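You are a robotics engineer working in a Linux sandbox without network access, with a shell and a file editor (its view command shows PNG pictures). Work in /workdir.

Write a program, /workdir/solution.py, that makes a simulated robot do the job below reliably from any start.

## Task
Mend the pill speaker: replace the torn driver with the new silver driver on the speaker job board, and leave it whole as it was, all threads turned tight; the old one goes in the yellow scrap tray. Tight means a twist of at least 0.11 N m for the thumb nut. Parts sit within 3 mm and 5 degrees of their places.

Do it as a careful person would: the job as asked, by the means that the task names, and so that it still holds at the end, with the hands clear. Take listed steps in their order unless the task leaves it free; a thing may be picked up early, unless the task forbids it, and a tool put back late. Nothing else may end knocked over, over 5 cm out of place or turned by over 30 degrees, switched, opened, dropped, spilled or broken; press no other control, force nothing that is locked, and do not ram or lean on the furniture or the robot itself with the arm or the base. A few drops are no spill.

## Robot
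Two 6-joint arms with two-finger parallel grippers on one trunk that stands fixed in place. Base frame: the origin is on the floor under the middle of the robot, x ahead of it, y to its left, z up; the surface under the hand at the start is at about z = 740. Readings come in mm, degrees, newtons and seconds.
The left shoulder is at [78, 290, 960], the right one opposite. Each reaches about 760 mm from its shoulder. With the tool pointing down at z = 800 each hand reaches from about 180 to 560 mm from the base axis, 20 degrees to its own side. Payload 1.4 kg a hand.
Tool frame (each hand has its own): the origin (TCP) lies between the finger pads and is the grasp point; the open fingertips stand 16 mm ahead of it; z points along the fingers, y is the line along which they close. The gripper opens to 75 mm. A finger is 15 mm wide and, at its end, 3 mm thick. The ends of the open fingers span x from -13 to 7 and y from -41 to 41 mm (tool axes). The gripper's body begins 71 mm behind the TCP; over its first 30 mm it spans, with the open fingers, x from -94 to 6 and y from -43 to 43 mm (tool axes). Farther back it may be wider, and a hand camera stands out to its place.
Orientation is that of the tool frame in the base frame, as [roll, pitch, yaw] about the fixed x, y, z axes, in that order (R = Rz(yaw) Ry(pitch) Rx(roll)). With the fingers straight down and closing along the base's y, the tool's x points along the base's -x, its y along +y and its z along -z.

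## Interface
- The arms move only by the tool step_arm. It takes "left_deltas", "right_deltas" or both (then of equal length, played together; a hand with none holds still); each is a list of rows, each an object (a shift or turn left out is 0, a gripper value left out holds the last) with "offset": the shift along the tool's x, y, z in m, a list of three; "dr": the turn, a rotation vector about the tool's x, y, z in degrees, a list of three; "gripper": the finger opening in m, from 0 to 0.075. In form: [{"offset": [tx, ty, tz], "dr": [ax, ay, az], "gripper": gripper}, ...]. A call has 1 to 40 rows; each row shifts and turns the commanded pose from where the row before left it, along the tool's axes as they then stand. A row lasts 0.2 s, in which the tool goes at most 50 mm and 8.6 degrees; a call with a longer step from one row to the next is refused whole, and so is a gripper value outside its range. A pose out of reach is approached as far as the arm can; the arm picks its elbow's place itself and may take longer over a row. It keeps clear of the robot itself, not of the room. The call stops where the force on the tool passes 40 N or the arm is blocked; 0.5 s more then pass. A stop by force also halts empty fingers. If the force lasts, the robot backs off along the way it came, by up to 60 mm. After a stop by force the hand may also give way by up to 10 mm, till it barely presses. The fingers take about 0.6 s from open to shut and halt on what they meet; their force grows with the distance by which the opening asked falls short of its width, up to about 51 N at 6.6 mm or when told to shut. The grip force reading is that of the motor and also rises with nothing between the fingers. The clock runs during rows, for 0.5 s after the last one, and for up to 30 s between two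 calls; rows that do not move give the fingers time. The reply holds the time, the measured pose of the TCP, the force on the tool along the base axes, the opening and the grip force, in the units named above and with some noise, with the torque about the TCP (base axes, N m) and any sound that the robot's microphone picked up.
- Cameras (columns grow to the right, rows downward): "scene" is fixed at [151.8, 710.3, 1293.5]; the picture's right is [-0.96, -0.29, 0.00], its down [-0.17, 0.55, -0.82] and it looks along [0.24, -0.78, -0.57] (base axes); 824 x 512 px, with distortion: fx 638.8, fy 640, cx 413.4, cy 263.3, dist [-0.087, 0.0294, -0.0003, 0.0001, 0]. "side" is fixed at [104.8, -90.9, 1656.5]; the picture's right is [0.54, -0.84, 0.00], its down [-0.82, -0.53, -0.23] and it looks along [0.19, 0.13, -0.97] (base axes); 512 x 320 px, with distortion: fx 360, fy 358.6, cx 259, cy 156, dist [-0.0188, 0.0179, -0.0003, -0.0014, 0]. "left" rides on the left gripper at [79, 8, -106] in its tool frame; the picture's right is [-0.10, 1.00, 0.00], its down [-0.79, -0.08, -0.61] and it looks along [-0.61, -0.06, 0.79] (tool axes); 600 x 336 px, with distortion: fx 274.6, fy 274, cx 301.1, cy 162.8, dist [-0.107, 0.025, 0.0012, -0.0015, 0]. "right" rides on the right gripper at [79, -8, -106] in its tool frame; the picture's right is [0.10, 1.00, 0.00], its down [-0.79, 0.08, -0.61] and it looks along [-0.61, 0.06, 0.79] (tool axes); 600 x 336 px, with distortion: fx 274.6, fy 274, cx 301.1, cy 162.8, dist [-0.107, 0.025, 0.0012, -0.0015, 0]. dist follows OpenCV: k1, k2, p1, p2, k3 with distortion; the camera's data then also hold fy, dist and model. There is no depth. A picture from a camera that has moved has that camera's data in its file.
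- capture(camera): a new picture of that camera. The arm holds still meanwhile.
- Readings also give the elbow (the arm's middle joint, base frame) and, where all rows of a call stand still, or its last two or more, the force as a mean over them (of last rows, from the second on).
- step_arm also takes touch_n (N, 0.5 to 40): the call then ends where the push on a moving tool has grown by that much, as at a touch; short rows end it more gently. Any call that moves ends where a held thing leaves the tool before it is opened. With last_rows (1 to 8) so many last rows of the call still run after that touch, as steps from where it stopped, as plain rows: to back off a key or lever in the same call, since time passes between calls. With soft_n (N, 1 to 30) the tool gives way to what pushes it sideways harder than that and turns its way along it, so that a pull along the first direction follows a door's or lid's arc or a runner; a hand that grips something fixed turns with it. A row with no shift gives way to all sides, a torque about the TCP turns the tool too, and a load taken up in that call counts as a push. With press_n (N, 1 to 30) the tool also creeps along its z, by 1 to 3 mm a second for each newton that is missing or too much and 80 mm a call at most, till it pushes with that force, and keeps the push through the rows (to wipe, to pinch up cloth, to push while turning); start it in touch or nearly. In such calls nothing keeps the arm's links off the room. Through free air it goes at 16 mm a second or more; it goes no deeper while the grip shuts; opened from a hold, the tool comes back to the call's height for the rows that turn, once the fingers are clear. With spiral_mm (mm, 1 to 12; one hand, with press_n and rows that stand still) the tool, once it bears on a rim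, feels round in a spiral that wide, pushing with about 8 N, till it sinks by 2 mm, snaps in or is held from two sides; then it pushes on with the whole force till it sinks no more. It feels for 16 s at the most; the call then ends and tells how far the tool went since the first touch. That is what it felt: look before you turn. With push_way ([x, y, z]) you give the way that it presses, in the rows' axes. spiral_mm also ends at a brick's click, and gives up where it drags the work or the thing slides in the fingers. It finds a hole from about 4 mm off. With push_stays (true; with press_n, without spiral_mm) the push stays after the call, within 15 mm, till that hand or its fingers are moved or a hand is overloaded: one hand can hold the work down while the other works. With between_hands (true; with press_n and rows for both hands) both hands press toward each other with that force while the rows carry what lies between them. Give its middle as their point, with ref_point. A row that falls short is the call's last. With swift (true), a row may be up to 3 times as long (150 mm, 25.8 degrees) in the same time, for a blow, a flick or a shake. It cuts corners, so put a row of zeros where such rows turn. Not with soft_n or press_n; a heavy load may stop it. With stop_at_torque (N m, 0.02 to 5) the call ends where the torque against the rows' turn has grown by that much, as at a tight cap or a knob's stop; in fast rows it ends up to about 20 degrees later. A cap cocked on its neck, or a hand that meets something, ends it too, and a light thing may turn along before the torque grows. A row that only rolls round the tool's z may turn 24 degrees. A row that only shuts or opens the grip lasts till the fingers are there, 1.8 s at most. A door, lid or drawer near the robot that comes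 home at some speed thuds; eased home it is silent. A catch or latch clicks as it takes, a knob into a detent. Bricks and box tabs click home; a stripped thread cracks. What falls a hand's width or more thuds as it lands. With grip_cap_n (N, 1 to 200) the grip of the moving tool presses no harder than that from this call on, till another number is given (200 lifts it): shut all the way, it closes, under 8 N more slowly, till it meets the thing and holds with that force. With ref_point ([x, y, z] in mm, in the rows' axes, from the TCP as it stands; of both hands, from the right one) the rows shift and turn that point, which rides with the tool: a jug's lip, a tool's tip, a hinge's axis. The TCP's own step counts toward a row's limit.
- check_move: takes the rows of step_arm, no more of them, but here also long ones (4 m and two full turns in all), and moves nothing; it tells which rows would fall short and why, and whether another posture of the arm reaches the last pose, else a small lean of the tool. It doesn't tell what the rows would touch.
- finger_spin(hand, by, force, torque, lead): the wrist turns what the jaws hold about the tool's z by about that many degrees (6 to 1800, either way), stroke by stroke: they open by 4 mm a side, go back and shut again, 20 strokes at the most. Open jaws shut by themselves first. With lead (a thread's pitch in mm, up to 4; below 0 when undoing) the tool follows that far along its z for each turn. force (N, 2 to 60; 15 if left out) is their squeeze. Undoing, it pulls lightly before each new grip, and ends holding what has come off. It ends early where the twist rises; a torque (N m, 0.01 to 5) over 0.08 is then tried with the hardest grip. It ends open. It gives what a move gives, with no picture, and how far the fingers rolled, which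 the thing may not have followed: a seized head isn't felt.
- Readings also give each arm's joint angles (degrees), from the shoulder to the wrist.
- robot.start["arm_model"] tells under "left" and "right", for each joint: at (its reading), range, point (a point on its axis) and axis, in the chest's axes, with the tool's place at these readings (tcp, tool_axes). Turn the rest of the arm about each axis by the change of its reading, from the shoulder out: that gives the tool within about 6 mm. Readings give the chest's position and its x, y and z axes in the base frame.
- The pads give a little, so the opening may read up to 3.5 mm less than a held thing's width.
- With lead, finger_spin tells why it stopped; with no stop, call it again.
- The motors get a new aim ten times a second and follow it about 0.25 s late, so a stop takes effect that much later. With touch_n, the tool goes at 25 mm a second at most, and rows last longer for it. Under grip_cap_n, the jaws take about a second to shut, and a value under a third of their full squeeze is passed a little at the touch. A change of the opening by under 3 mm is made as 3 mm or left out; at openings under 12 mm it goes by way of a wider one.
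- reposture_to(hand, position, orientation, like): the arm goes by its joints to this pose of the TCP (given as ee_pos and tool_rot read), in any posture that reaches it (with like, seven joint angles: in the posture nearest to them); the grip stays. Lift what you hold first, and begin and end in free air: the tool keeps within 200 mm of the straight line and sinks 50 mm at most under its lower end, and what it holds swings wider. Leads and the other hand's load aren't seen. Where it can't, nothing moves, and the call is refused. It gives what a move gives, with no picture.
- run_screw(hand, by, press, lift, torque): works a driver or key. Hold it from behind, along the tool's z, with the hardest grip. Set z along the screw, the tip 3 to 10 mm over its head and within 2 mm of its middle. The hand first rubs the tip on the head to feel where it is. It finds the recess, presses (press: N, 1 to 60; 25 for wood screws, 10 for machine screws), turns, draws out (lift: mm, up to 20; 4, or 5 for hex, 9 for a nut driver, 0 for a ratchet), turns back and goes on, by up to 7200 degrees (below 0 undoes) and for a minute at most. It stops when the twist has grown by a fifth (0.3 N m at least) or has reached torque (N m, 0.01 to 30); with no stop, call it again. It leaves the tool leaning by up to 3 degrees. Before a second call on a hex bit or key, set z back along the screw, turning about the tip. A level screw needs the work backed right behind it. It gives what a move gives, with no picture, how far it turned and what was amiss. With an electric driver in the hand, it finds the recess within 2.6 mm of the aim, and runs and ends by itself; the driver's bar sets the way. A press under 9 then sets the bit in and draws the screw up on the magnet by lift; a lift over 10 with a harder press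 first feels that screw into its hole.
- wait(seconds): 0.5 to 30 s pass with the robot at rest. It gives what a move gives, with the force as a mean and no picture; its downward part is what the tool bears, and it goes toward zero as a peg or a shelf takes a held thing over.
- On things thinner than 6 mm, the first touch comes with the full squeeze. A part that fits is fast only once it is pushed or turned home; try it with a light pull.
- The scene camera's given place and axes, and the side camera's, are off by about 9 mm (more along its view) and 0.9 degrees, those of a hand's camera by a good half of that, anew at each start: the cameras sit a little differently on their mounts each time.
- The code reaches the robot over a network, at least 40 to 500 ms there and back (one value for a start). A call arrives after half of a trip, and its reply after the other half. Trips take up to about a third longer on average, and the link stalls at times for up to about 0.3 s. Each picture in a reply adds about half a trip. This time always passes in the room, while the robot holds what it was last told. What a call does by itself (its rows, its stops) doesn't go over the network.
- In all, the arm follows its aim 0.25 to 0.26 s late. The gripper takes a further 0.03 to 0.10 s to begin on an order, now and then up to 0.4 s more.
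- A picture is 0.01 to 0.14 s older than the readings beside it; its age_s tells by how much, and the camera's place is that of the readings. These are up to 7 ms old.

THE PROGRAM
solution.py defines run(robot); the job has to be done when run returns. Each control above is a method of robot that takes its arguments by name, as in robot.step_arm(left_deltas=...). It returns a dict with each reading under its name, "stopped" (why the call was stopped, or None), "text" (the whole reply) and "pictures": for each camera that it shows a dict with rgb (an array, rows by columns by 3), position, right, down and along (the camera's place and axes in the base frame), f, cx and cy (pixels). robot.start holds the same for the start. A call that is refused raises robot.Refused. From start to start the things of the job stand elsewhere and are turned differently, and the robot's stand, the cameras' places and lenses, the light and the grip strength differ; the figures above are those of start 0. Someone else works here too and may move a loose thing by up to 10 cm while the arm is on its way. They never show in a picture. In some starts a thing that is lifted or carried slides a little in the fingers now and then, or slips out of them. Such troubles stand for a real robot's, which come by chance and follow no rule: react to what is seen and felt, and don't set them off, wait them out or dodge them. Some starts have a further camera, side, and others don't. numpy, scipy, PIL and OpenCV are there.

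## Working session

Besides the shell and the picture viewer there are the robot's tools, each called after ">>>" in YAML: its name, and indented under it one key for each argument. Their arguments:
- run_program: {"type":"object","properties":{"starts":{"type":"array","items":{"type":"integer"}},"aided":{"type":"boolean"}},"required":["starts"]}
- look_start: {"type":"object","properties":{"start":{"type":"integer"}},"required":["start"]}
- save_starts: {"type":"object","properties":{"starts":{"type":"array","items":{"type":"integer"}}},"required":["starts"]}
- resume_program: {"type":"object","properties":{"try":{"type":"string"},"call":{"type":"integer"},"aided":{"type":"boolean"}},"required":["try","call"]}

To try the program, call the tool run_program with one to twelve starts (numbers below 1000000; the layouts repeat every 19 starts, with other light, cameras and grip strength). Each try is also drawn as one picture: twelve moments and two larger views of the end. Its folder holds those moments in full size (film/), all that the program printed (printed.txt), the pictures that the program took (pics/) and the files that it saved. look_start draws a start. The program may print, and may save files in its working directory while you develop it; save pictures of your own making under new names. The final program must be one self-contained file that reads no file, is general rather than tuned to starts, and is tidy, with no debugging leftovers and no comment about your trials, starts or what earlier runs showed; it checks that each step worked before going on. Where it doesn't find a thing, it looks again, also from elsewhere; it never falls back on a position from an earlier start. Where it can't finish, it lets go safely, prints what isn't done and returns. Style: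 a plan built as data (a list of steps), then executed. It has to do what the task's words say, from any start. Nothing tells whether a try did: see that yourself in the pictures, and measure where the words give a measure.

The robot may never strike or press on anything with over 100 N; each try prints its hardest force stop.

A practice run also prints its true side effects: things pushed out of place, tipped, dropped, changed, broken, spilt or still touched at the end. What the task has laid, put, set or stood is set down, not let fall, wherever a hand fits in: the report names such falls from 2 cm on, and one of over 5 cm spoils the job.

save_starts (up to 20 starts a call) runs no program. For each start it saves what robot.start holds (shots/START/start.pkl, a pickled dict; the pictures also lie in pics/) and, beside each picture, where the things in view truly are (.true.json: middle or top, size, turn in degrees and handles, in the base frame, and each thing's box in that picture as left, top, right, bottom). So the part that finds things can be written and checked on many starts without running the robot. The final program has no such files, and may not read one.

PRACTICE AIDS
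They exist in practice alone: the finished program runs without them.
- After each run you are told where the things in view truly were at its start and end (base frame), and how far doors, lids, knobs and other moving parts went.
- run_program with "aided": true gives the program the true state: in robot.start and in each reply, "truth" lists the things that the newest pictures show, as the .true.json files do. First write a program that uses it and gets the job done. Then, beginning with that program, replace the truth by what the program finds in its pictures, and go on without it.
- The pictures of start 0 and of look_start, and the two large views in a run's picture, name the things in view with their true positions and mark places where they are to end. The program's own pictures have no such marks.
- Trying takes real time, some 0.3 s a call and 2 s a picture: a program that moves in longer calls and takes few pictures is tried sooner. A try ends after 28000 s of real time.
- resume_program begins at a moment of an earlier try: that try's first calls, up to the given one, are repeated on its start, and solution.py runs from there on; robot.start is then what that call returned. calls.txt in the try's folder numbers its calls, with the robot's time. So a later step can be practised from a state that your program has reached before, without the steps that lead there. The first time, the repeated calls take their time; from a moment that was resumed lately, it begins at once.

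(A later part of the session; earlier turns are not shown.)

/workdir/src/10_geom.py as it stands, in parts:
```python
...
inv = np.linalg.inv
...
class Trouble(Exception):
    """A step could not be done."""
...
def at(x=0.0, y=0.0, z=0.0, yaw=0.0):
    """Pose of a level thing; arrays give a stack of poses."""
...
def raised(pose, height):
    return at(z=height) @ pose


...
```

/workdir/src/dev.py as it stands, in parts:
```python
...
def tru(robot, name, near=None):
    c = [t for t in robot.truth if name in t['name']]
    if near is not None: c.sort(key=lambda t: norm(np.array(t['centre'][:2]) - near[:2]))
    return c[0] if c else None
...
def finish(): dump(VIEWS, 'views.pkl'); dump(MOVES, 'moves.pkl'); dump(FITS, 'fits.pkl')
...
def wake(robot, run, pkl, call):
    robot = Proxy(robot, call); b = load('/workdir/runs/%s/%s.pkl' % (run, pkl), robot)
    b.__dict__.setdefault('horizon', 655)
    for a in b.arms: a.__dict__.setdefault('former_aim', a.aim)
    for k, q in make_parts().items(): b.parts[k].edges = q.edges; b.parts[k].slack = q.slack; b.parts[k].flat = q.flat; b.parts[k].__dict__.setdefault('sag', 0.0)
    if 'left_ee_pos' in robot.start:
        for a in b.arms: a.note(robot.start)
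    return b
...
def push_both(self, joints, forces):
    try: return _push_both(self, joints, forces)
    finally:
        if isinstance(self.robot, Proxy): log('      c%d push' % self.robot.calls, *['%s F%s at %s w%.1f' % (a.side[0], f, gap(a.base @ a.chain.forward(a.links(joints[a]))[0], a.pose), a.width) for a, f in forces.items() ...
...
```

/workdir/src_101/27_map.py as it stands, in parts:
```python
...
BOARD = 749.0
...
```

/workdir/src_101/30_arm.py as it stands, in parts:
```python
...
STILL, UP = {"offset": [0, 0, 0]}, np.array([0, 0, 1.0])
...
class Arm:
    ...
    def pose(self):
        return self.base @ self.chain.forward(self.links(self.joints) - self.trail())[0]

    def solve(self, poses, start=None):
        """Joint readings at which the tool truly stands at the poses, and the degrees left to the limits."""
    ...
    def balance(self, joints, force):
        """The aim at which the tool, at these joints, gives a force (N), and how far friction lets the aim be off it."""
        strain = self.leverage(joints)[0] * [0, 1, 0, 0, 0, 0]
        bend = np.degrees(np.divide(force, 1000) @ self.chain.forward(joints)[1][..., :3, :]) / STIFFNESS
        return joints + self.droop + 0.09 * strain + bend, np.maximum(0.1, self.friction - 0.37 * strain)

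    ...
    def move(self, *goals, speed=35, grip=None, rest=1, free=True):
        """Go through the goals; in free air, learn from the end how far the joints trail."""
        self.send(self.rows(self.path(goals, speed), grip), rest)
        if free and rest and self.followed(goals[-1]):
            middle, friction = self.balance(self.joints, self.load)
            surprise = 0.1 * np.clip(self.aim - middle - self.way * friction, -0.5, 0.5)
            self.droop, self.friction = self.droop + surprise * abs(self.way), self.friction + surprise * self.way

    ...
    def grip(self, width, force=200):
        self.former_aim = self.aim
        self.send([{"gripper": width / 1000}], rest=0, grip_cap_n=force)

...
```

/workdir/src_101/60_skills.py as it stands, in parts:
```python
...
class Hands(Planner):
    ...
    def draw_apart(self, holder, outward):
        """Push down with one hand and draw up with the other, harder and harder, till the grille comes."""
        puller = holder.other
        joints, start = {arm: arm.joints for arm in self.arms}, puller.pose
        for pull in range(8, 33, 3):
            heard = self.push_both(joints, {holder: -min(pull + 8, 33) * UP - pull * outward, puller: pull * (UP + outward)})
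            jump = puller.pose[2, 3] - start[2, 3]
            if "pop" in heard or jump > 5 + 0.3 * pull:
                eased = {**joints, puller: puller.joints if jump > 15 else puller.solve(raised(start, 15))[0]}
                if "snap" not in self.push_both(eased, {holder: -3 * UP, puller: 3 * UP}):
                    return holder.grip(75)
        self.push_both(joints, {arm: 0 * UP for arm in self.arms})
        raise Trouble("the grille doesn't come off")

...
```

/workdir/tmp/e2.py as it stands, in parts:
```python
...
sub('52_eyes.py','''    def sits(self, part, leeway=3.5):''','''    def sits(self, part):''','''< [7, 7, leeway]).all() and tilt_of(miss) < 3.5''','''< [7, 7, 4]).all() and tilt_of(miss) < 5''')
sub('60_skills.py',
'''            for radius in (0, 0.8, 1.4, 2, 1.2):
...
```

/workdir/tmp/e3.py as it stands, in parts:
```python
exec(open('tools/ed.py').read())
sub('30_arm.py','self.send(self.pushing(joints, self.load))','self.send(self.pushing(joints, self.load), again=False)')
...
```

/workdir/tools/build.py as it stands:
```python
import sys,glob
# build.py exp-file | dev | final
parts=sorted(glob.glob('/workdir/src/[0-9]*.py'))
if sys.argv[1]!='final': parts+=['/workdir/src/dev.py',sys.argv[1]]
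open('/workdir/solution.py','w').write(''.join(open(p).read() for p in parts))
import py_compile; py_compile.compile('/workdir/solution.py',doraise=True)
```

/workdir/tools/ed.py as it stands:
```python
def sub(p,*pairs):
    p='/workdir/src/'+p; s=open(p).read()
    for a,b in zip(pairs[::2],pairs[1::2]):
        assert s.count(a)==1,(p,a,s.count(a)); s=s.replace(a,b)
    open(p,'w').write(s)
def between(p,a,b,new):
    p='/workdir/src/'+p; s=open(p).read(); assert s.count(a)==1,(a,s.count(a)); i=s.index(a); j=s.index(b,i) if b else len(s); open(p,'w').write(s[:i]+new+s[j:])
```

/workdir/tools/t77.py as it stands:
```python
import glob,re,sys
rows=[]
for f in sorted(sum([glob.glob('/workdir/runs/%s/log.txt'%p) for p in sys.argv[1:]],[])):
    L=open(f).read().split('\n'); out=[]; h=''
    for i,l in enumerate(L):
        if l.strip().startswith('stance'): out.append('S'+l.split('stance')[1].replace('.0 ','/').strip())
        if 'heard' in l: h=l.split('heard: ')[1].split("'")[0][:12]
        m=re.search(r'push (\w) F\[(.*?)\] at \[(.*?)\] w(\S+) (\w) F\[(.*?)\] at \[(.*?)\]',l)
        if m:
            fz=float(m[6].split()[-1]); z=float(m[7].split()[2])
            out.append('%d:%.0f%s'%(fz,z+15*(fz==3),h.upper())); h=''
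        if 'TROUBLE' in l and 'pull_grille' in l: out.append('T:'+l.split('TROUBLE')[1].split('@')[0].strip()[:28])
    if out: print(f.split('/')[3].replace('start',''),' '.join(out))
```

```bash
cd /workdir && cat > exp/e51.py <<'EOF'
def run(robot):
    b = self = wake(robot, '102_start109', 's04', 172)
    for a in b.arms: a.parked = False; a.aim = a.balance(a.joints, a.load)[0]
    b.speaker.pose = frame = at(383, 126, BOARD, -104)
    out = open('pull.txt', 'w')
    holder, puller = b.left, b.right
    def say(*a): print(*a, end=' ', file=out, flush=True)
    def truth():
        b.robot.capture(camera='left')
        say([(t['centre'], t['yaw'], t['foot_top_z']) for t in (tru(b.robot, 'grille'), tru(b.robot, 'housing')) if t])
    def ramp(name, pulls, share=0.28, more=8):
        say('\n', name, 'c%d' % b.robot.calls, (inv(frame) @ holder.pose)[:3, 3])
        outward = share * frame[:3, 0]
        joints, start = {arm: arm.joints for arm in self.arms}, puller.pose
        for p in pulls:
            heard = self.push_both(joints, {holder: -min(p + more, 33) * UP - p * outward, puller: p * (UP + outward)})
            say('%d:%.1f(%.0f/%.0f)%s' % (p, puller.pose[2, 3] - start[2, 3], b.robot.last['right_contact_force'][2], b.robot.last['left_contact_force'][2], heard))
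            if 'pop' in heard: truth(); raise Trouble('popped')
        truth()
        self.push_both(joints, {holder: -3 * UP, puller: -4 * UP})
        return joints
    try:
        truth()
        joints = {arm: arm.joints for arm in self.arms}
        for p in (15, 30, 4): say(self.push_both(joints, {holder: -3 * UP, puller: -p * UP}))
        ramp('after press', (14, 20, 26, 32))
        holder.grip(66); holder.grip(0, 8)
        ramp('light', (14, 20, 26, 32))
        holder.grip(70); holder.move(raised(holder.pose, 7), speed=4, free=False); holder.grip(0, 60)
        ramp('higher', (14, 20, 26, 32))
    except Trouble as t: print(t)
    finally: out.flush(); finish()
EOF
python tools/build.py exp/e51.py
```

```text
(no output)
```

>>> resume_program:
  try: "101_start109"
  call: 172
  aided: true

```text
start 109: the program ran to its end; ended at 348 s after 3 calls; force stops 0; side effects: pill case is still touched; pill grille is still touched; picture: runs/108_start109/film.png
truly, at the start (base frame, mm): pill speaker housing middle [473.0, 199.0, 776.0], turned -93.0 degrees; silver driver middle [344.0, 269.0, 762.0], turned 108.0 degrees; pill speaker grille middle [473.0, 199.0, 790.0], turned -93.0 degrees; yellow scrap tray top [364.0, -78.0, 753.0], turned -40.0 degrees; parts rest middle [250.0, 56.0, 756.0], turned -90.0 degrees; scrap tray middle [364.0, -78.0, 759.0], turned 140.0 degrees; speaker job board middle [345.0, 57.0, 744.0], turned -90.0 degrees; solder reel middle [231.0, -340.0, 754.0], turned -85.0 degrees; speaker leaflet middle [649.0, -20.0, 873.0], turned -84.0 degrees; blue cloth middle [647.0, 384.0, 762.0], its own corners [[666.0, 322.0, 741.0], [586.0, 292.0, 758.0], [618.0, 447.0, 741.0], [788.0, 339.0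, 760.0]], 19% lying open
truly, at the end (base frame, mm): pill speaker housing middle [384.0, 127.0, 777.0], turned -104.0 degrees; silver driver middle [344.0, 269.0, 762.0], turned 108.0 degrees; pill speaker grille middle [384.0, 127.0, 790.0], turned -104.0 degrees; yellow scrap tray top [364.0, -78.0, 753.0], turned -40.0 degrees; speaker job board middle [345.0, 57.0, 744.0], turned -90.0 degrees; parts rest middle [250.0, 56.0, 756.0], turned -90.0 degrees; scrap tray middle [364.0, -78.0, 759.0], turned 140.0 degrees; speaker leaflet middle [649.0, -20.0, 873.0], turned -84.0 degrees; blue cloth middle [647.0, 384.0, 762.0], its own corners [[666.0, 322.0, 741.0], [586.0, 292.0, 758.0], [618.0, 447.0, 741.0], [788.0, 339.0, 760.0]], 19% lying open; solder reel middle [231.0, -340.0, 754.0], turned -85.0 degrees
the arms stopped in row 6 (right hand): the arm was blocked
```

```bash
cd /workdir && cat runs/108*/pull.txt
```

```text
[([384.0, 127.0, 791.0], -104.0, [771.0, 811.0]), ([384.0, 127.0, 777.0], -104.0, [749.0, 805.0])]  
```

```bash
cd /workdir && sed -i 's/for p in (15, 30, 4)/for p in (8, 14, 20, 4)/' exp/e51.py && sed -i 's/(14, 20, 26, 32)/(8, 14, 20, 24, 28, 32)/' exp/e51.py && python tools/build.py exp/e51.py
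```

```text
(no output)
```

>>> resume_program:
  try: "101_start109"
  call: 172
  aided: true

```text
start 109: the program ran to its end; ended at 357 s after 9 calls; force stops 0; side effects: pill case is still touched; pill grille is still touched; picture: runs/109_start109/film.png
truly, at the start (base frame, mm): pill speaker housing middle [473.0, 199.0, 776.0], turned -93.0 degrees; silver driver middle [344.0, 269.0, 762.0], turned 108.0 degrees; pill speaker grille middle [473.0, 199.0, 790.0], turned -93.0 degrees; yellow scrap tray top [364.0, -78.0, 753.0], turned -40.0 degrees; parts rest middle [250.0, 56.0, 756.0], turned -90.0 degrees; scrap tray middle [364.0, -78.0, 759.0], turned 140.0 degrees; speaker job board middle [345.0, 57.0, 744.0], turned -90.0 degrees; solder reel middle [231.0, -340.0, 754.0], turned -85.0 degrees; speaker leaflet middle [649.0, -20.0, 873.0], turned -84.0 degrees; blue cloth middle [647.0, 384.0, 762.0], its own corners [[666.0, 322.0, 741.0], [586.0, 292.0, 758.0], [618.0, 447.0, 741.0], [788.0, 339.0, 760.0]], 19% lying open
truly, at the end (base frame, mm): pill speaker housing middle [384.0, 127.0, 776.0], turned -104.0 degrees; silver driver middle [344.0, 269.0, 762.0], turned 108.0 degrees; pill speaker grille middle [385.0, 129.0, 795.0], turned -104.0 degrees; yellow scrap tray top [364.0, -78.0, 753.0], turned -40.0 degrees; speaker job board middle [345.0, 57.0, 744.0], turned -90.0 degrees; parts rest middle [250.0, 56.0, 756.0], turned -90.0 degrees; scrap tray middle [364.0, -78.0, 759.0], turned 140.0 degrees; speaker leaflet middle [649.0, -20.0, 873.0], turned -84.0 degrees; blue cloth middle [647.0, 384.0, 762.0], its own corners [[666.0, 322.0, 741.0], [586.0, 292.0, 758.0], [618.0, 447.0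, 741.0], [788.0, 339.0, 760.0]], 19% lying open; solder reel middle [231.0, -340.0, 754.0], turned -85.0 degrees
popped
```

```bash
cd /workdir && cat runs/109*/pull.txt
```

```text
[([384.0, 127.0, 791.0], -104.0, [771.0, 811.0]), ([384.0, 127.0, 777.0], -104.0, [749.0, 805.0])]     
 after press c177 [-44.9   2.4  16.9] 8:1.6(-6/15) 14:3.0(-12/20) 20:8.0(-10/25)pop [([384.0, 129.0, 795.0], -104.0, [771.0, 818.0]), ([384.0, 127.0, 776.0], -104.0, [749.0, 804.0])] 
```

```bash
cd /workdir && python - <<'EOF'
s=open('exp/e51.py').read()
a=s.index("        joints = {arm: arm.joints for arm in self.arms}\n        for p in (8, 14, 20, 4)"); b=s.index("    except Trouble")
s=s[:a]+'''        joints = ramp('no press', (8, 14, 20, 26))
        for top in (10, 15, 20):
            for p in (top / 2, top, 4): say(self.push_both(joints, {holder: -3 * UP, puller: -p * UP}))
            joints = ramp('press %d' % top, (8, 14, 20, 26))
'''+s[b:]
open('exp/e52.py','w').write(s)
EOF
python tools/build.py exp/e52.py
```

```text
(no output)
```

>>> resume_program:
  try: "101_start109"
  call: 172
  aided: true

```text
start 109: the program ran to its end; ended at 365 s after 14 calls; force stops 0; side effects: pill case is still touched; pill grille is still touched; picture: runs/110_start109/film.png
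truly, at the start (base frame, mm): pill speaker housing middle [473.0, 199.0, 776.0], turned -93.0 degrees; silver driver middle [344.0, 269.0, 762.0], turned 108.0 degrees; pill speaker grille middle [473.0, 199.0, 790.0], turned -93.0 degrees; yellow scrap tray top [364.0, -78.0, 753.0], turned -40.0 degrees; parts rest middle [250.0, 56.0, 756.0], turned -90.0 degrees; scrap tray middle [364.0, -78.0, 759.0], turned 140.0 degrees; speaker job board middle [345.0, 57.0, 744.0], turned -90.0 degrees; solder reel middle [231.0, -340.0, 754.0], turned -85.0 degrees; speaker leaflet middle [649.0, -20.0, 873.0], turned -84.0 degrees; blue cloth middle [647.0, 384.0, 762.0], its own corners [[666.0, 322.0, 741.0], [586.0, 292.0, 758.0], [618.0, 447.0, 741.0], [788.0, 339.0, 760.0]], 19% lying open
truly, at the end (base frame, mm): pill speaker housing middle [384.0, 127.0, 776.0], turned -104.0 degrees; silver driver middle [344.0, 269.0, 762.0], turned 108.0 degrees; pill speaker grille middle [384.0, 127.0, 792.0], turned -104.0 degrees; yellow scrap tray top [364.0, -78.0, 753.0], turned -40.0 degrees; speaker job board middle [345.0, 57.0, 744.0], turned -90.0 degrees; parts rest middle [250.0, 56.0, 756.0], turned -90.0 degrees; scrap tray middle [364.0, -78.0, 759.0], turned 140.0 degrees; speaker leaflet middle [649.0, -20.0, 873.0], turned -84.0 degrees; blue cloth middle [647.0, 384.0, 762.0], its own corners [[666.0, 322.0, 741.0], [586.0, 292.0, 758.0], [618.0, 447.0, 741.0], [788.0, 339.0, 760.0]], 19% lying open; solder reel middle [231.0, -340.0, 754.0], turned -85.0 degrees
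popped
```

```bash
cd /workdir && cat runs/110*/pull.txt
```

```text
[([384.0, 127.0, 791.0], -104.0, [771.0, 811.0]), ([384.0, 127.0, 777.0], -104.0, [749.0, 805.0])] 
 no press c173 [-45.1   2.3  17.4] 8:1.4(-7/14) 14:2.3(-13/20) 20:3.9(-18/25) 26:5.1(-22/28) [([384.0, 127.0, 791.0], -104.0, [771.0, 811.0]), ([384.0, 127.0, 777.0], -104.0, [749.0, 805.0])]    
 press 10 c182 [-45.3   2.3  16.7] 8:1.6(-8/14) 14:3.0(-13/20) 20:5.4(-13/25)pop [([384.0, 127.0, 791.0], -104.0, [771.0, 812.0]), ([384.0, 127.0, 776.0], -104.0, [749.0, 804.0])] 
```

```bash
cd /workdir && cat tools/ed.py && python - <<'EOF'
exec(open('tools/ed.py').read())
sub('60_skills.py','''        joints, start = {arm: arm.joints for arm in self.arms}, puller.pose
        for pull in range(8, 33, 3):
            heard = self.push_both''','''        joints, start, snapped = {arm: arm.joints for arm in self.arms}, puller.pose, True
        for pull in range(8, 33, 3):
            if snapped:     # a catch that has snapped back lets go only once it has been pressed right home
                for push in (6, 14, 0):
                    self.push_both(joints, {holder: -3 * UP, puller: -push * UP})
            heard = self.push_both''',
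'''            jump = puller.pose[2, 3] - start[2, 3]
            if "pop" in heard''','''            jump, snapped = puller.pose[2, 3] - start[2, 3], False
            if "pop" in heard''',
'''                if "snap" not in self.push_both(eased, {holder: -3 * UP, puller: 3 * UP}):
''','''                heard += self.push_both(eased, {holder: -3 * UP, puller: 3 * UP})
                snapped = "snap" in heard.rpartition("pop")[2]
                if not snapped:
''')
EOF
cat > exp/e53.py <<'EOF'
def run(robot):
    b = self = wake(robot, '102_start109', 's04', 172)
    for a in b.arms: a.parked = False; a.aim = a.balance(a.joints, a.load)[0]
    b.speaker.pose = frame = at(383, 126, BOARD, -104)
    try:
        b.draw_apart(b.left, 0.4 * frame[:3, 0]); print('off')
    except Trouble as t: print(t)
    finally: finish()
EOF
python tools/build.py exp/e53.py
```

```text
def sub(p,*pairs):
    p='/workdir/src/'+p; s=open(p).read()
    for a,b in zip(pairs[::2],pairs[1::2]):
        assert s.count(a)==1,(p,a,s.count(a)); s=s.replace(a,b)
    open(p,'w').write(s)
def between(p,a,b,new):
    p='/workdir/src/'+p; s=open(p).read(); assert s.count(a)==1,(a,s.count(a)); i=s.index(a); j=s.index(b,i) if b else len(s); open(p,'w').write(s[:i]+new+s[j:])
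```

>>> resume_program:
  try: "101_start109"
  call: 172
  aided: true

```text
start 109: the program ran to its end; ended at 368 s after 13 calls; force stops 0; side effects: pill case is still touched; pill grille is still touched; picture: runs/111_start109/film.png
truly, at the start (base frame, mm): pill speaker housing middle [473.0, 199.0, 776.0], turned -93.0 degrees; silver driver middle [344.0, 269.0, 762.0], turned 108.0 degrees; pill speaker grille middle [473.0, 199.0, 790.0], turned -93.0 degrees; yellow scrap tray top [364.0, -78.0, 753.0], turned -40.0 degrees; parts rest middle [250.0, 56.0, 756.0], turned -90.0 degrees; scrap tray middle [364.0, -78.0, 759.0], turned 140.0 degrees; speaker job board middle [345.0, 57.0, 744.0], turned -90.0 degrees; solder reel middle [231.0, -340.0, 754.0], turned -85.0 degrees; speaker leaflet middle [649.0, -20.0, 873.0], turned -84.0 degrees; blue cloth middle [647.0, 384.0, 762.0], its own corners [[666.0, 322.0, 741.0], [586.0, 292.0, 758.0], [618.0, 447.0, 741.0], [788.0, 339.0, 760.0]], 19% lying open
truly, at the end (base frame, mm): pill speaker housing middle [384.0, 127.0, 777.0], turned -104.0 degrees; silver driver middle [344.0, 269.0, 762.0], turned 108.0 degrees; pill speaker grille middle [384.0, 128.0, 790.0], turned -104.0 degrees; yellow scrap tray top [364.0, -78.0, 753.0], turned -40.0 degrees; speaker job board middle [345.0, 57.0, 744.0], turned -90.0 degrees; parts rest middle [250.0, 56.0, 756.0], turned -90.0 degrees; scrap tray middle [364.0, -78.0, 759.0], turned 140.0 degrees; speaker leaflet middle [649.0, -20.0, 873.0], turned -84.0 degrees; blue cloth middle [647.0, 384.0, 762.0], its own corners [[666.0, 322.0, 741.0], [586.0, 292.0, 758.0], [618.0, 447.0, 741.0], [788.0, 339.0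, 760.0]], 19% lying open; solder reel middle [231.0, -340.0, 754.0], turned -85.0 degrees
the grille doesn't come off
```

```bash
cd /workdir && python tools/t77.py '111*'; grep -n -E "def (sits|see|sees|visit|match|shows_holes|sight_grille|search)" src/*.py; sed -n 1,215p src/52_eyes.py
```

```text
111_109 -6:-2 -14:-5 0:-1 8:-0 11:0 14:1 17:2 20:2 23:3 26:4 29:4 32:5 0:-1
src/20_view.py:177:def sight_grille(view, guess):
src/25_fit.py:49:def seek_shape(view, guess, edges, span, swing):
src/52_eyes.py:245:    def shows_holes(self, part):
src/52_eyes.py:248:    def match(self, view, part, guess, spread=LEVEL, span=12, others=(), reach=3):
src/52_eyes.py:260:    def sees(self, view, part):
src/52_eyes.py:268:    def see(self, view, part):
src/52_eyes.py:272:    def visit(self, arm, part):
src/52_eyes.py:336:    def search(self, part):
src/52_eyes.py:358:    def see_held(self, arm, fresh=False):
src/52_eyes.py:373:    def sits(self, part):
src/60_skills.py:162:    def see_past(self, arm, poses):
src/60_skills.py:346:    def see_nut(self, arm, nut):
src/dev.py:85:def match(self, view, part, guess, *a, **k):


# ---------------------------------------------------------------- looking

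OVERVIEWS = ((265, 300, 0, -5), (370, 300, 0, 0), (360, 130, 0, 5), (265, 110, 0, -5), (290, 30, -50, 15))
LEVEL = (3, 3, 1.2, 0.4, 0.4, 1.5)      # how far a thing that stands on the board may be off, along and about its axes
# swing off the arm's bearing, lean, distance, and the place along the grille
VIEWPOINTS = ((0, 10, 190, 0), (-50, 0, 170, 25), (-80, 15, 190, -25), (-30, 26, 170, 0), (25, -5, 170, -25),
              (80, 0, 175, 20), (55, 22, 200, 0), (-100, -5, 180, 0), (100, -5, 180, 0))


def viewpoint(target, heading, lean, distance):
    """The tool pose whose camera sees the target above the fingers, from that distance."""
    pose, angle = hand_at(heading=heading, lean=lean), np.radians(np.clip(46 - lean, 13, 22))
    sight = [79, 0, -106] + distance * np.array([-np.sin(angle), 0, np.cos(angle)])
    return at(*(np.asarray(target) - pose[:3, :3] @ sight)) @ pose


def faces(view, pose):
    """Whether the top of a thing at a pose is turned toward the camera."""
    sight = view.pose[:3, 3] - pose[:3, 3]
    return pose[:3, 2] @ sight > 0.55 * norm(sight)


def leanings(view, part, pose):
    """A part's pose, tipped every way about its top, as far as the camera would still see that."""
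    height, tilts = (5, (22, 45, 68, 90)) if part.round else (part.size[2] - 2, (18, 36, 54))
    top = pose @ at(z=height)
    tops = [nudged(top, tilt * np.array([0, 0, 0, np.cos(way), np.sin(way), 0]) / (2.7 if part.long else 1))
            for tilt in tilts for way in np.linspace(0, 2 * np.pi, 4 + tilt // 4, endpoint=False)]
    return [top @ at(z=-height) for top in tops if part.round or faces(view, top)]


def perches(seat):
    """The poses of a flat part that lies on top of one stud or of both, instead of in its seat."""
    height = STUD_TOP - seat[2, 3]
    slant = np.degrees(height / (2 * STUD_X))
    return np.array([nudged(seat, np.array([0, 0, rise, 0, pitch, 0]))
                     for rise, pitch in ((height / 2, slant), (height / 2, -slant), (height, 0))])


def best_of(finds, count):
    return sorted(finds, key=lambda find: -find[1])[:count]


def dark_patches(colours):
    grey = np.nan_to_num(colours[..., 0], nan=-1)
    return (ndi.grey_closing(grey, 45) - grey > 0.3) & (abs(colours[..., 1]) < 0.2) & (abs(colours[..., 2]) < 0.06)


class Eyes(Bench):
    """Calibration, and finding things in the pictures of the hands' cameras."""

    def learn_camera(self, arm):
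        """Find where the camera sits on its hand, from the fingers' outlines against the room."""
        for attempt in range(3):
            shots = []
            for width in (35, 75):
                views = []
                for k in (0, 1) if width == 35 else (1, 0):
                    arm.move(hand_at(360, arm.sign * (220 + 40 * k), 1080 + 20 * k,
                                     arm.sign * (5 + 10 * k - 20 * attempt), 62 + 6 * k + 8 * attempt),
                             speed=45, grip=width, rest=3)
                    views.append(arm.look())
                views[0].log = np.maximum(views[0].log, views[1].log)
                shots.append((views[0], arm.width))
            mount, agree = fit_mount(shots, arm.mount)
            if agree > 0.75:
                arm.mount = mount
                return
        raise Trouble(f"the {arm.side} camera doesn't show its fingers clearly")

    def calibrate(self):
        """Fit the joints' errors and the speaker's places to all sightings of the grille; returns the worst miss."""
        groups = [(arm, [np.array(column) for column in zip(*[s[1:] for s in self.sightings if s[0] == arm.side])])
                  for arm in self.arms]
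        groups = [(arm, columns, arm.leverage(columns[0])) for arm, columns in groups if columns]
        count = 18 * len(groups)

        def misses(values):
            x, y, yaw = values[count:].reshape(-1, 3).T
            result, priors, tops = [], [values[:count]], at(x, y, GRILLE_TOP, yaw)
            for (arm, columns, leverage), errors in zip(groups, values[:count].reshape(-1, 3, 6)):
                joints, trail, stand, seen, weight = columns
                arm.set_errors(errors)
                tools = arm.base @ arm.chain.forward(arm.links(joints, leverage) - trail)[0]
                result.append((weight @ gap(seen, inv(tools @ arm.mount) @ tops[stand])[..., None]).ravel())
                usual = arm.chain.forward(np.array([POSTURE, arm.links(POSTURE)]))[0][:, :, 3]
                priors.append((arm.base @ usual[1] - usual[0])[:3] / 2.5)
            return np.concatenate(result + priors)

        start = np.concatenate([arm.errors.ravel() for arm, _, _ in groups] + self.stands)
        values = least_squares(misses, start, loss="soft_l1", f_scale=3, x_scale="jac", max_nfev=20).x
        self.stands = list(values[count:].reshape(-1, 3))
        x, y, yaw = self.stands[-1]
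        self.speaker.pose = at(x, y, BOARD, yaw)
        return abs(misses(values)[:6 * len(self.sightings)]).max()

    def sight(self, arm, stand):
        """Look at the grille, and take what is seen into the calibration; stand numbers the speaker's place."""
        view = arm.look()
        found = sight_grille(view, levelled(self.speaker.pose, GRILLE_TOP))
        if found is None:
            return False
        top, weight = found
        if stand == len(self.stands):
            self.stands.append(np.r_[top[:2, 3], yaw_of(top)])
        self.sightings.append((arm.side, view.joints, view.trail, stand, inv(view.pose) @ top, weight))
        if self.calibrate() > 15:
            raise Trouble("the speaker has been moved")
        return True

    def vantage(self, arm, target, heading, lean=0, distance=190):
        """Go where the camera sees a point, leaning more and turning less if need be; returns whether the arm could."""
        swing = wrapped(heading - arm.bearing(target))
        poses = np.array([viewpoint(target, heading - less * swing, more, distance)
                          for less in (0, 0.4, 0.7) for more in range(lean, 43, 8)])
        poses = raised(poses, (GRILLE_TOP + 45 - poses[:, 2, 3]).clip(0))
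        good = self.reach(arm, poses, self.blocks()) > 6
        if good.any():
            self.travel(arm, poses[good.argmax()], grip=75)
        return good.any()

    def learn_arms(self, *rounds):
        """Look at the grille from several sides while it stands still; each round is an arm and its viewpoints."""
        kept, errors, stand = list(self.sightings), [arm.errors for arm in self.arms], len(self.stands)
        try:
            for arm, viewpoints in rounds:
                seen = 0
                for swing, lean, distance, along in viewpoints:
                    top = self.speaker.pose @ at(z=GRILLE_TOP - BOARD)
                    target = placed(top, [along, 0, 0])
                    heading = arm.bearing(target) + arm.sign * swing
                    if abs(wrapped(heading - yaw_of(top), 180)) < 45:
                        target = placed(at(*top[:3, 3], heading), [-35, 0, 0])
                    seen += self.vantage(arm, target, heading, lean, distance) and self.sight(arm, stand)
                if seen < (1 if arm.learned else 2):
                    raise Trouble(f"the {arm.side} camera doesn't find the grille")
        except Trouble:
            self.sightings, self.stands = kept, self.stands[:stand]
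            for arm, old in zip(self.arms, errors):
                arm.set_errors(old)
            raise
        for arm, _ in rounds:
            arm.learned = True

    def overview(self, arm, hidden=()):
        """Pictures of the arm's side of the bench, with some parts masked out."""
        views = []
        for x, y, heading, lean in OVERVIEWS:
            self.travel(arm, hand_at(x, arm.sign * y, 955, arm.sign * heading, lean), grip=75)
            views.append(arm.look())
            for part in hidden:
                views[-1].hide(placed(part.pose, part.hull()), 3)
        return views

    def nearest(self, pose, arms):
        return sorted(arms, key=lambda arm: norm(pose[:2, 3] - arm.chain.points[0, :2]))

    def find_speaker(self):
        """Find the long dark thing with the grille's holes, and calibrate the arm that is nearer to it."""
        for scout in self.arms:
            for pose, length, _ in blobs(dark_patches(fused(self.overview(scout), 35)), 8000, 9)[:2]:
                arm, self.speaker.pose = self.nearest(pose, self.arms)[0], pose
                for swing in (0, 40, -40) if length > 150 else ():
                    if self.vantage(arm, raised(pose, 60)[:3, 3], arm.bearing(pose[:3, 3]) + swing, 10, 220):
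                        found = self.match(arm.look(), self.speaker, pose)
                        if found is not None:
                            self.speaker.pose = found
                            return self.learn_arms((arm, VIEWPOINTS))
        raise Trouble("the speaker isn't to be found")

    def find_board(self, grey):
        """The board is the large grey patch, which what stands on it may cut into pieces."""
        known = self.board is not None and self.inside(map_points()) > 15
        pieces = patches(grey | known, 25000, 5)
        for group in [*combinations(pieces, 1), *combinations(pieces, 2)]:
            pose, length, width = rectangle(np.vstack(group))
            if 620 < length < 700 and 230 < width < 360:
                break
        else:
            if self.board is None:
                raise Trouble("the job board isn't to be found")
            return
        self.board = pose @ at(yaw=-90), np.array([width, length]) / 2
        self.surroundings = [(self.board[0] @ at(x, y), half, BOARD + 35) for x, y, half in (
            (width / 2 + 118, 0, (100, 600)), (0, length / 2 + 118, (400, 100)), (0, -length / 2 - 118, (400, 100)))]

    def survey(self):
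        """Find the board, the tray, the new driver and whatever else stands on the board."""
        known, new = [part for part in self.loose() if part.seen], self.parts["new driver"]
        views = [view for arm in self.arms if arm.learned for view in self.overview(arm, known)]
        bright, warm, green = np.moveaxis(fused(views), -1, 0)
        self.find_board((abs(warm) < 0.2) & (abs(green) < 0.06) & (bright < 0.6))
        inner = self.inside(map_points()) > 9
        yellow = (warm > 0.85) | ndi.binary_closing((warm > 0.85) & inner, iterations=12)
        coloured = ((abs(warm) > 0.25) | (abs(green) > 0.08)) & ~ndi.binary_dilation(yellow, iterations=3)
        self.clutter = [(pose, (length / 2, width / 2), BOARD + 18) for pose, length, width in blobs(coloured & inner, 1500, 5)]
        if not self.locate(views, self.tray, blobs(yellow & inner, 3000)) and self.tray.pose is None:
            raise Trouble("the tray isn't to be found")
        if not (new.seen or self.locate(views, new, self.cones(views))):
            views += [view for arm in self.arms if not arm.learned for view in self.overview(arm, known)]
            if not self.locate(views, new, self.cones(views)):
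                raise Trouble("the new driver isn't to be found")

    def cones(self, views):
        """The small dark blobs on the board, in either arm's map."""
        inner = self.inside(map_points()) > 9
        maps = [fused([view for view in views if view.arm == side], 22) for side in sorted({view.arm for view in views})]
        return [blob for colours in maps for blob in blobs(dark_patches(colours) & inner, 350)[:6] if blob[1] < 80]

    def inside(self, points):
        """How far points are inside the board's rim."""
        pose, half = self.board
        return (half - abs((points[..., :2] - pose[:2, 3]) @ pose[:2, :2])).min(-1)
```

```bash
cd /workdir && grep -A1 push runs/111*/log.txt | cut -c1-260 | sed -n '1,26p'; echo; grep -A1 push runs/110*/log.txt | cut -c1-260 | tail -12; python - <<'EOF'
s=open('exp/e51.py').read()
a=s.index("        joints = {arm: arm.joints for arm in self.arms}\n        for p in (8, 14, 20, 4)"); b=s.index("    except Trouble")
s=s[:a]+'''        joints = {arm: arm.joints for arm in self.arms}
        for share, step in ((0.4, 3), (0.28, 3), (0.4, 6), (0.28, 6)):
            for p in (7, 14, 4): say(self.push_both(joints, {holder: -3 * UP, puller: -p * UP}))
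            joints = ramp('%s %s' % (share, step), range(8, 27, step), share)
'''+s[b:]
open('exp/e52.py','w').write(s)
EOF
python tools/build.py exp/e52.py
```

```text
      c173 push l F[-0. -0. -3.] at [ 0.4  0.9 -0.5  0.1 -0.1  0.1] w57.8 r F[-0. -0. -6.] at [-0.4 -1.3 -1.9 -0.1  0.3 -0.2] w57.2
            l R[ 0.5 -0.1  2.2] M[ 0.2 -0.1  0.1] q[ 14  33 115  29  59 -90] e[0 1 0 0 1 0] r R[1.3 2.4 4.2] M[ 0.3 -0.1 -0.1] q[ 44  34 119 -25  64 -19] e[0 2 1 5 1 0]
      c174 push l F[-0. -0. -3.] at [ 0.4  0.8 -0.7  0.3 -0.2  0. ] w57.8 r F[ -0.  -0. -14.] at [-3.1 -2.8 -5.4 -0.7  0.8 -0.1] w57.2
            l R[0.  0.6 2.6] M[0.1 0.  0. ] q[ 14  33 115  29  60 -89] e[0 1 0 0 0 0] r R[ 0.1  1.1 12.4] M[0.2 0.  0. ] q[ 44  35 119 -25  65 -19] e[ 0  4  2 12  3  0]
      c175 push l F[-0. -0. -3.] at [ 0.4  0.9 -0.6  0.2 -0.1  0. ] w57.8 r F[0. 0. 0.] at [-1.   0.3 -1.3  0.   0.1 -0. ] w57.2
            l R[ 0.  -0.4  3.1] M[ 0.2 -0.1  0. ] q[ 14  33 115  29  60 -90] e[0 1 0 0 0 0] r R[-0.3 -1.4  0. ] M[-0.1 -0.   0. ] q[ 44  34 119 -26  64 -19] e[ 0  0 -1  0  0  0]
      c176 push l F[  0.8   3.1 -16. ] at [-1.1  2.6 -2.8  0.8  0.2 -0. ] w57.8 r F[-0.8 -3.1  8. ] at [ 1.7 -0.7 -0.1  0.2 -0.1 -0.3] w57.2
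            l R[ 1.2 -2.  14.3] M[-0.3  0.1 -0. ] q[ 14  33 115  30  60 -90] e[0 4 2 1 7 0] r R[ 1.   2.1 -6.5] M[-0.1  0.   0. ] q[ 44  34 119 -26  64 -19] e[ 0 -2 -2 -4 -1  0]
      c177 push l F[  1.1   4.3 -19. ] at [-1.3  3.4 -3.4  0.9  0.3 -0. ] w57.8 r F[-1.1 -4.3 11. ] at [ 2.1 -0.4  0.3  0.3 -0.2 -0.3] w57.2
            l R[-0.4 -2.6 16.7] M[-0.3  0.1 -0.1] q[ 14  33 115  30  60 -90] e[-1  4  2  1  8  0] r R[-1.   1.8 -9.8] M[-0.  -0.1  0.1] q[ 44  34 119 -26  64 -19] e[ 0 -3 -2 -6 -1  0]
      c178 push l F[  1.4   5.4 -22. ] at [-1.7  3.6 -4.1  1.1  0.3  0. ] w57.8 r F[-1.4 -5.4 14. ] at [ 2.7 -0.3  1.1  0.2 -0.3 -0.4] w57.2
            l R[-0.5 -2.6 19.8] M[-0.3 -0.  -0.1] q[ 14  33 115  29  60 -90] e[-1  5  2  2 10  0] r R[  0.5   2.7 -12.4] M[-0.  -0.   0.1] q[ 44  34 119 -26  65 -19] e[ 0 -4 -2 -7 -2  0]
      c179 push l F[  1.6   6.6 -25. ] at [-2.4  4.4 -4.5  1.1  0.5  0. ] w57.8 r F[-1.6 -6.6 17. ] at [ 3.3 -0.2  1.5  0.3 -0.4 -0.5] w57.2
            l R[-2.6 -5.2 23.3] M[-0.3 -0.1 -0. ] q[ 14  33 115  30  60 -90] e[-1  5  3  2 12  1] r R[  1.6   4.6 -15.4] M[-0.1  0.1  0.1] q[ 44  34 119 -26  65 -19] e[-1 -5 -3 -9 -2  0]
      c180 push l F[  1.9   7.8 -28. ] at [-4.6  5.3 -6.   1.3  0.8  0.1] w57.8 r F[-1.9 -7.8 20. ] at [ 3.7 -0.2  2.1  0.4 -0.5 -0.4] w57.2
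            l R[-1.6 -5.4 23.7] M[-0.6 -0.  -0. ] q[ 14  33 115  29  60 -90] e[-2  6  3  2 14  1] r R[  1.5   5.4 -18.4] M[-0.2  0.   0. ] q[ 44  34 119 -26  65 -19] e[ -1  -6  -3 -11  -2   0]
      c181 push l F[  2.2   8.9 -31. ] at [-5.4  5.8 -7.2  1.5  1.1  0.1] w57.8 r F[-2.2 -8.9 23. ] at [ 4.5 -0.   2.9  0.5 -0.6 -0.6] w57.2
            l R[-2.5 -6.3 27.3] M[-0.6 -0.2 -0. ] q[ 14  34 115  30  60 -90] e[-2  7  3  2 16  1] r R[  3.3   6.9 -20.3] M[-0.2  0.1  0. ] q[ 44  34 119 -26  65 -19] e[ -1  -7  -4 -12  -3   0]
      c182 push l F[  2.5  10.1 -33. ] at [-6.1  6.5 -8.8  1.5  1.3  0.1] w57.8 r F[ -2.5 -10.1  26. ] at [ 5.1  0.   3.6  0.6 -0.7 -0.6] w57.2
            l R[-1.2 -7.9 28.5] M[-0.6  0.  -0.1] q[ 14  34 115  30  60 -90] e[-2  7  4  3 18  1] r R[  1.3   6.9 -22.2] M[-0.3  0.   0. ] q[ 44  34 119 -26  65 -19] e[ -1  -8  -4 -14  -3   0]
      c183 push l F[  2.8  11.3 -33. ] at [-6.4  7.  -9.1  1.6  1.4  0.1] w57.8 r F[ -2.8 -11.3  29. ] at [ 5.6  0.2  4.3  0.6 -0.8 -0.7] w57.2
            l R[-1.6 -9.6 28.8] M[-0.6 -0.  -0.1] q[ 14  34 115  30  61 -90] e[-2  7  4  2 19  1] r R[  3.2   8.2 -25.5] M[-0.3  0.1  0.1] q[ 44  34 119 -26  65 -19] e[ -1  -8  -4 -15  -3   0]
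      c184 push l F[  3.1  12.4 -33. ] at [-5.7  7.5 -8.6  1.6  1.2  0.2] w57.8 r F[ -3.1 -12.4  32. ] at [ 6.1  0.3  5.   0.7 -0.9 -0.6] w57.2
            l R[ -1.  -10.1  27.7] M[-0.6  0.1 -0. ] q[ 14  34 115  30  61 -90] e[-3  7  4  2 20  1] r R[  3.6   8.5 -27.1] M[-0.5  0.1  0.1] q[ 44  34 119 -26  65 -19] e[ -1  -9  -5 -17  -4   0]
      c185 push l F[0. 0. 0.] at [-0.1  0.3 -0.3  0.3 -0.1 -0.1] w57.8 r F[0. 0. 0.] at [ 0.5 -0.6 -0.9  0.1  0.1 -0.2] w57.2
            l R[-0.3  0.4 -0.1] M[-0.1 -0.  -0.1] q[ 14  33 115  30  60 -90] e[0 0 0 0 0 0] r R[-1.5 -1.1 -0.1] M[ 0.2 -0.1  0. ] q[ 44  34 119 -26  64 -19] e[ 0  0 -1  0  0  0]

            l R[-1.3  0.   2.3] M[ 0.2 -0.1  0. ] q[ 14  33 115  30  59 -90] e[0 1 0 0 1 0] r R[-0.3  1.4  3.7] M[ 0.5 -0.1 -0.1] q[ 44  34 119 -25  64 -19] e[0 2 1 4 1 0]
      c181 push l F[-0. -0. -3.] at [ 0.2  0.9 -0.8  0.3 -0.1  0.1] w57.8 r F[ -0.  -0. -10.] at [-2.  -1.6 -3.5 -0.4  0.5 -0.1] w57.2
            l R[-1.9  1.   1.8] M[-0.  -0.2 -0. ] q[ 14  33 115  29  60 -89] e[0 1 0 0 0 0] r R[0.6 0.5 8.8] M[0.2 0.  0.1] q[ 44  34 119 -25  65 -19] e[0 3 2 9 2 0]
      c182 push l F[-0. -0. -3.] at [ 0.2  0.7 -0.8  0.3 -0.1  0.1] w57.8 r F[-0. -0. -4.] at [-0.7 -0.9 -1.6 -0.2  0.2 -0. ] w57.2
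            l R[-1.1 -0.6  2.8] M[-0.  -0.2 -0.1] q[ 14  33 115  29  60 -89] e[0 1 0 0 0 0] r R[0.1 0.4 4. ] M[0.  0.1 0. ] q[ 44  34 119 -25  64 -19] e[0 1 0 4 1 0]
      c183 push l F[  0.5   2.2 -16. ] at [-1.1  1.9 -1.8  0.4  0.3 -0.1] w57.8 r F[-0.5 -2.2  8. ] at [ 2.9  0.1  2.1  0.3 -0.4 -0.3] w57.2
            l R[-3.2 -2.1 14.5] M[-0.1 -0.1  0.1] q[ 14  33 115  30  60 -90] e[0 4 2 1 6 1] r R[ 0.3  1.5 -7.7] M[-0.1  0.1 -0. ] q[ 44  34 119 -26  64 -19] e[ 0 -2 -2 -5 -1  0]
      c184 push l F[  0.9   3.8 -22. ] at [-1.7  2.3 -2.8  0.6  0.4  0. ] w57.8 r F[-0.9 -3.8 14. ] at [ 3.6  0.6  3.6  0.5 -0.6 -0.3] w57.2
            l R[ 0.  -2.6 20.1] M[-0.2  0.1  0. ] q[ 14  33 115  29  60 -89] e[-1  5  3  2  9  0] r R[  1.    3.1 -12.7] M[-0.2  0.1  0.1] q[ 44  34 119 -26  65 -19] e[ 0 -4 -3 -9 -2  0]
--
      c185 push l F[  1.4   5.4 -28. ] at [-4.2  3.5 -4.6  0.8  0.8  0. ] w57.8 r F[-1.4 -5.4 20. ] at [ 5.1  1.4  5.9  0.8 -0.9 -0.3] w57.2
            l R[-1.  -3.1 24.6] M[-0.6  0.2 -0.1] q[ 14  33 115  30  60 -90] e[-1  6  3  2 12  1] r R[  0.    1.  -12.6] M[-0.6  0.1 -0. ] q[ 44  34 119 -26  64 -19] e[  0  -6  -4 -12  -3   0]
```

>>> resume_program:
  try: "101_start109"
  call: 172
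  aided: true

```text
start 109: the program ran to its end; ended at 361 s after 11 calls; force stops 0; side effects: pill case is still touched; pill grille is still touched; picture: runs/112_start109/film.png
truly, at the start (base frame, mm): pill speaker housing middle [473.0, 199.0, 776.0], turned -93.0 degrees; silver driver middle [344.0, 269.0, 762.0], turned 108.0 degrees; pill speaker grille middle [473.0, 199.0, 790.0], turned -93.0 degrees; yellow scrap tray top [364.0, -78.0, 753.0], turned -40.0 degrees; parts rest middle [250.0, 56.0, 756.0], turned -90.0 degrees; scrap tray middle [364.0, -78.0, 759.0], turned 140.0 degrees; speaker job board middle [345.0, 57.0, 744.0], turned -90.0 degrees; solder reel middle [231.0, -340.0, 754.0], turned -85.0 degrees; speaker leaflet middle [649.0, -20.0, 873.0], turned -84.0 degrees; blue cloth middle [647.0, 384.0, 762.0], its own corners [[666.0, 322.0, 741.0], [586.0, 292.0, 758.0], [618.0, 447.0, 741.0], [788.0, 339.0, 760.0]], 19% lying open
truly, at the end (base frame, mm): pill speaker housing middle [384.0, 127.0, 776.0], turned -104.0 degrees; silver driver middle [344.0, 269.0, 762.0], turned 108.0 degrees; driver gasket middle [384.0, 127.0, 787.0], turned -104.0 degrees; clamp plate middle [384.0, 127.0, 796.0], turned -104.0 degrees; thumb nut middle [361.0, 37.0, 799.0], turned -104.0 degrees; pill speaker grille middle [387.0, 134.0, 811.0], turned -103.0 degrees; speaker job board middle [345.0, 57.0, 744.0], turned -90.0 degrees; parts rest middle [250.0, 56.0, 756.0], turned -90.0 degrees; scrap tray middle [364.0, -78.0, 759.0], turned 140.0 degrees; speaker leaflet middle [649.0, -20.0, 873.0], turned -84.0 degrees; blue cloth middle [647.0, 384.0, 762.0], its own corners [[666.0, 322.0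, 741.0], [586.0, 292.0, 758.0], [618.0, 447.0, 741.0], [788.0, 339.0, 760.0]], 19% lying open
popped
```

```bash
cd /workdir && cat runs/112*/pull.txt
```

```text
[([384.0, 127.0, 791.0], -104.0, [771.0, 811.0]), ([384.0, 127.0, 777.0], -104.0, [749.0, 805.0])]    
 0.4 3 c176 [-44.9   2.4  16.9] 8:1.3(-6/13) 11:2.0(-8/16) 14:2.7(-12/20) 17:3.2(-15/23) 20:3.9(-18/24) 23:15.2(-12/26)pop [([386.0, 134.0, 810.0], -104.0, [776.0, 844.0]), ([384.0, 127.0, 776.0], -104.0, [749.0, 804.0])] 
```

```bash
cd /workdir && python - <<'EOF'
exec(open('tools/ed.py').read())
between('60_skills.py','    def draw_apart(self','    def pull_grille','''    def draw_apart(self, holder, outward):
        """Push down with one hand and draw up with the other, harder and harder, till the grille comes."""
        puller = holder.other
        rest, start = {arm: arm.joints for arm in self.arms}, puller.pose
        for step, more in ((3, 8), (6, 8), (4, 2), (6, -2)):
            joints = {arm: arm.joints for arm in self.arms}
            for pull in range(8, 33, step):
                forces = {holder: -min(pull + more, 33) * UP - pull * outward, puller: pull * (UP + outward)}
                heard = self.push_both(joints, forces)
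                jump = puller.pose[2, 3] - start[2, 3]
                if "pop" in heard or jump > 5 + 0.3 * pull:
                    eased = {**joints, puller: puller.joints if jump > 15 else puller.solve(raised(start, 15))[0]}
                    heard += self.push_both(eased, {holder: -3 * UP, puller: 3 * UP})
                    if "snap" not in heard.rpartition("pop")[2]:
                        return holder.grip(75)
            for push in (0, 8, 16, 4):      # a jammed grille comes more easily once it has been pressed right home
                self.push_both(rest, {holder: -3 * UP, puller: -push * UP})
        raise Trouble("the grille doesn't come off")

''')
EOF
python tools/build.py exp/e53.py
```

```text
(no output)
```

>>> resume_program:
  try: "101_start109"
  call: 172
  aided: true

```text
start 109: the program ran to its end; ended at 377 s after 18 calls; force stops 0; side effects: pill grille is still touched; picture: runs/113_start109/film.png
truly, at the start (base frame, mm): pill speaker housing middle [473.0, 199.0, 776.0], turned -93.0 degrees; silver driver middle [344.0, 269.0, 762.0], turned 108.0 degrees; pill speaker grille middle [473.0, 199.0, 790.0], turned -93.0 degrees; yellow scrap tray top [364.0, -78.0, 753.0], turned -40.0 degrees; parts rest middle [250.0, 56.0, 756.0], turned -90.0 degrees; scrap tray middle [364.0, -78.0, 759.0], turned 140.0 degrees; speaker job board middle [345.0, 57.0, 744.0], turned -90.0 degrees; solder reel middle [231.0, -340.0, 754.0], turned -85.0 degrees; speaker leaflet middle [649.0, -20.0, 873.0], turned -84.0 degrees; blue cloth middle [647.0, 384.0, 762.0], its own corners [[666.0, 322.0, 741.0], [586.0, 292.0, 758.0], [618.0, 447.0, 741.0], [788.0, 339.0, 760.0]], 19% lying open
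truly, at the end (base frame, mm): pill speaker housing middle [384.0, 127.0, 776.0], turned -104.0 degrees; silver driver middle [344.0, 269.0, 762.0], turned 108.0 degrees; pill speaker grille middle [386.0, 129.0, 802.0], turned -104.0 degrees; yellow scrap tray top [364.0, -78.0, 753.0], turned -40.0 degrees; speaker job board middle [345.0, 57.0, 744.0], turned -90.0 degrees; parts rest middle [250.0, 56.0, 756.0], turned -90.0 degrees; scrap tray middle [364.0, -78.0, 759.0], turned 140.0 degrees; speaker leaflet middle [649.0, -20.0, 873.0], turned -84.0 degrees; blue cloth middle [647.0, 384.0, 762.0], its own corners [[666.0, 322.0, 741.0], [586.0, 292.0, 758.0], [618.0, 447.0, 741.0], [788.0, 339.0, 760.0]], 19% lying open; solder reel middle [231.0, -340.0, 754.0], turned -85.0 degrees
off
```

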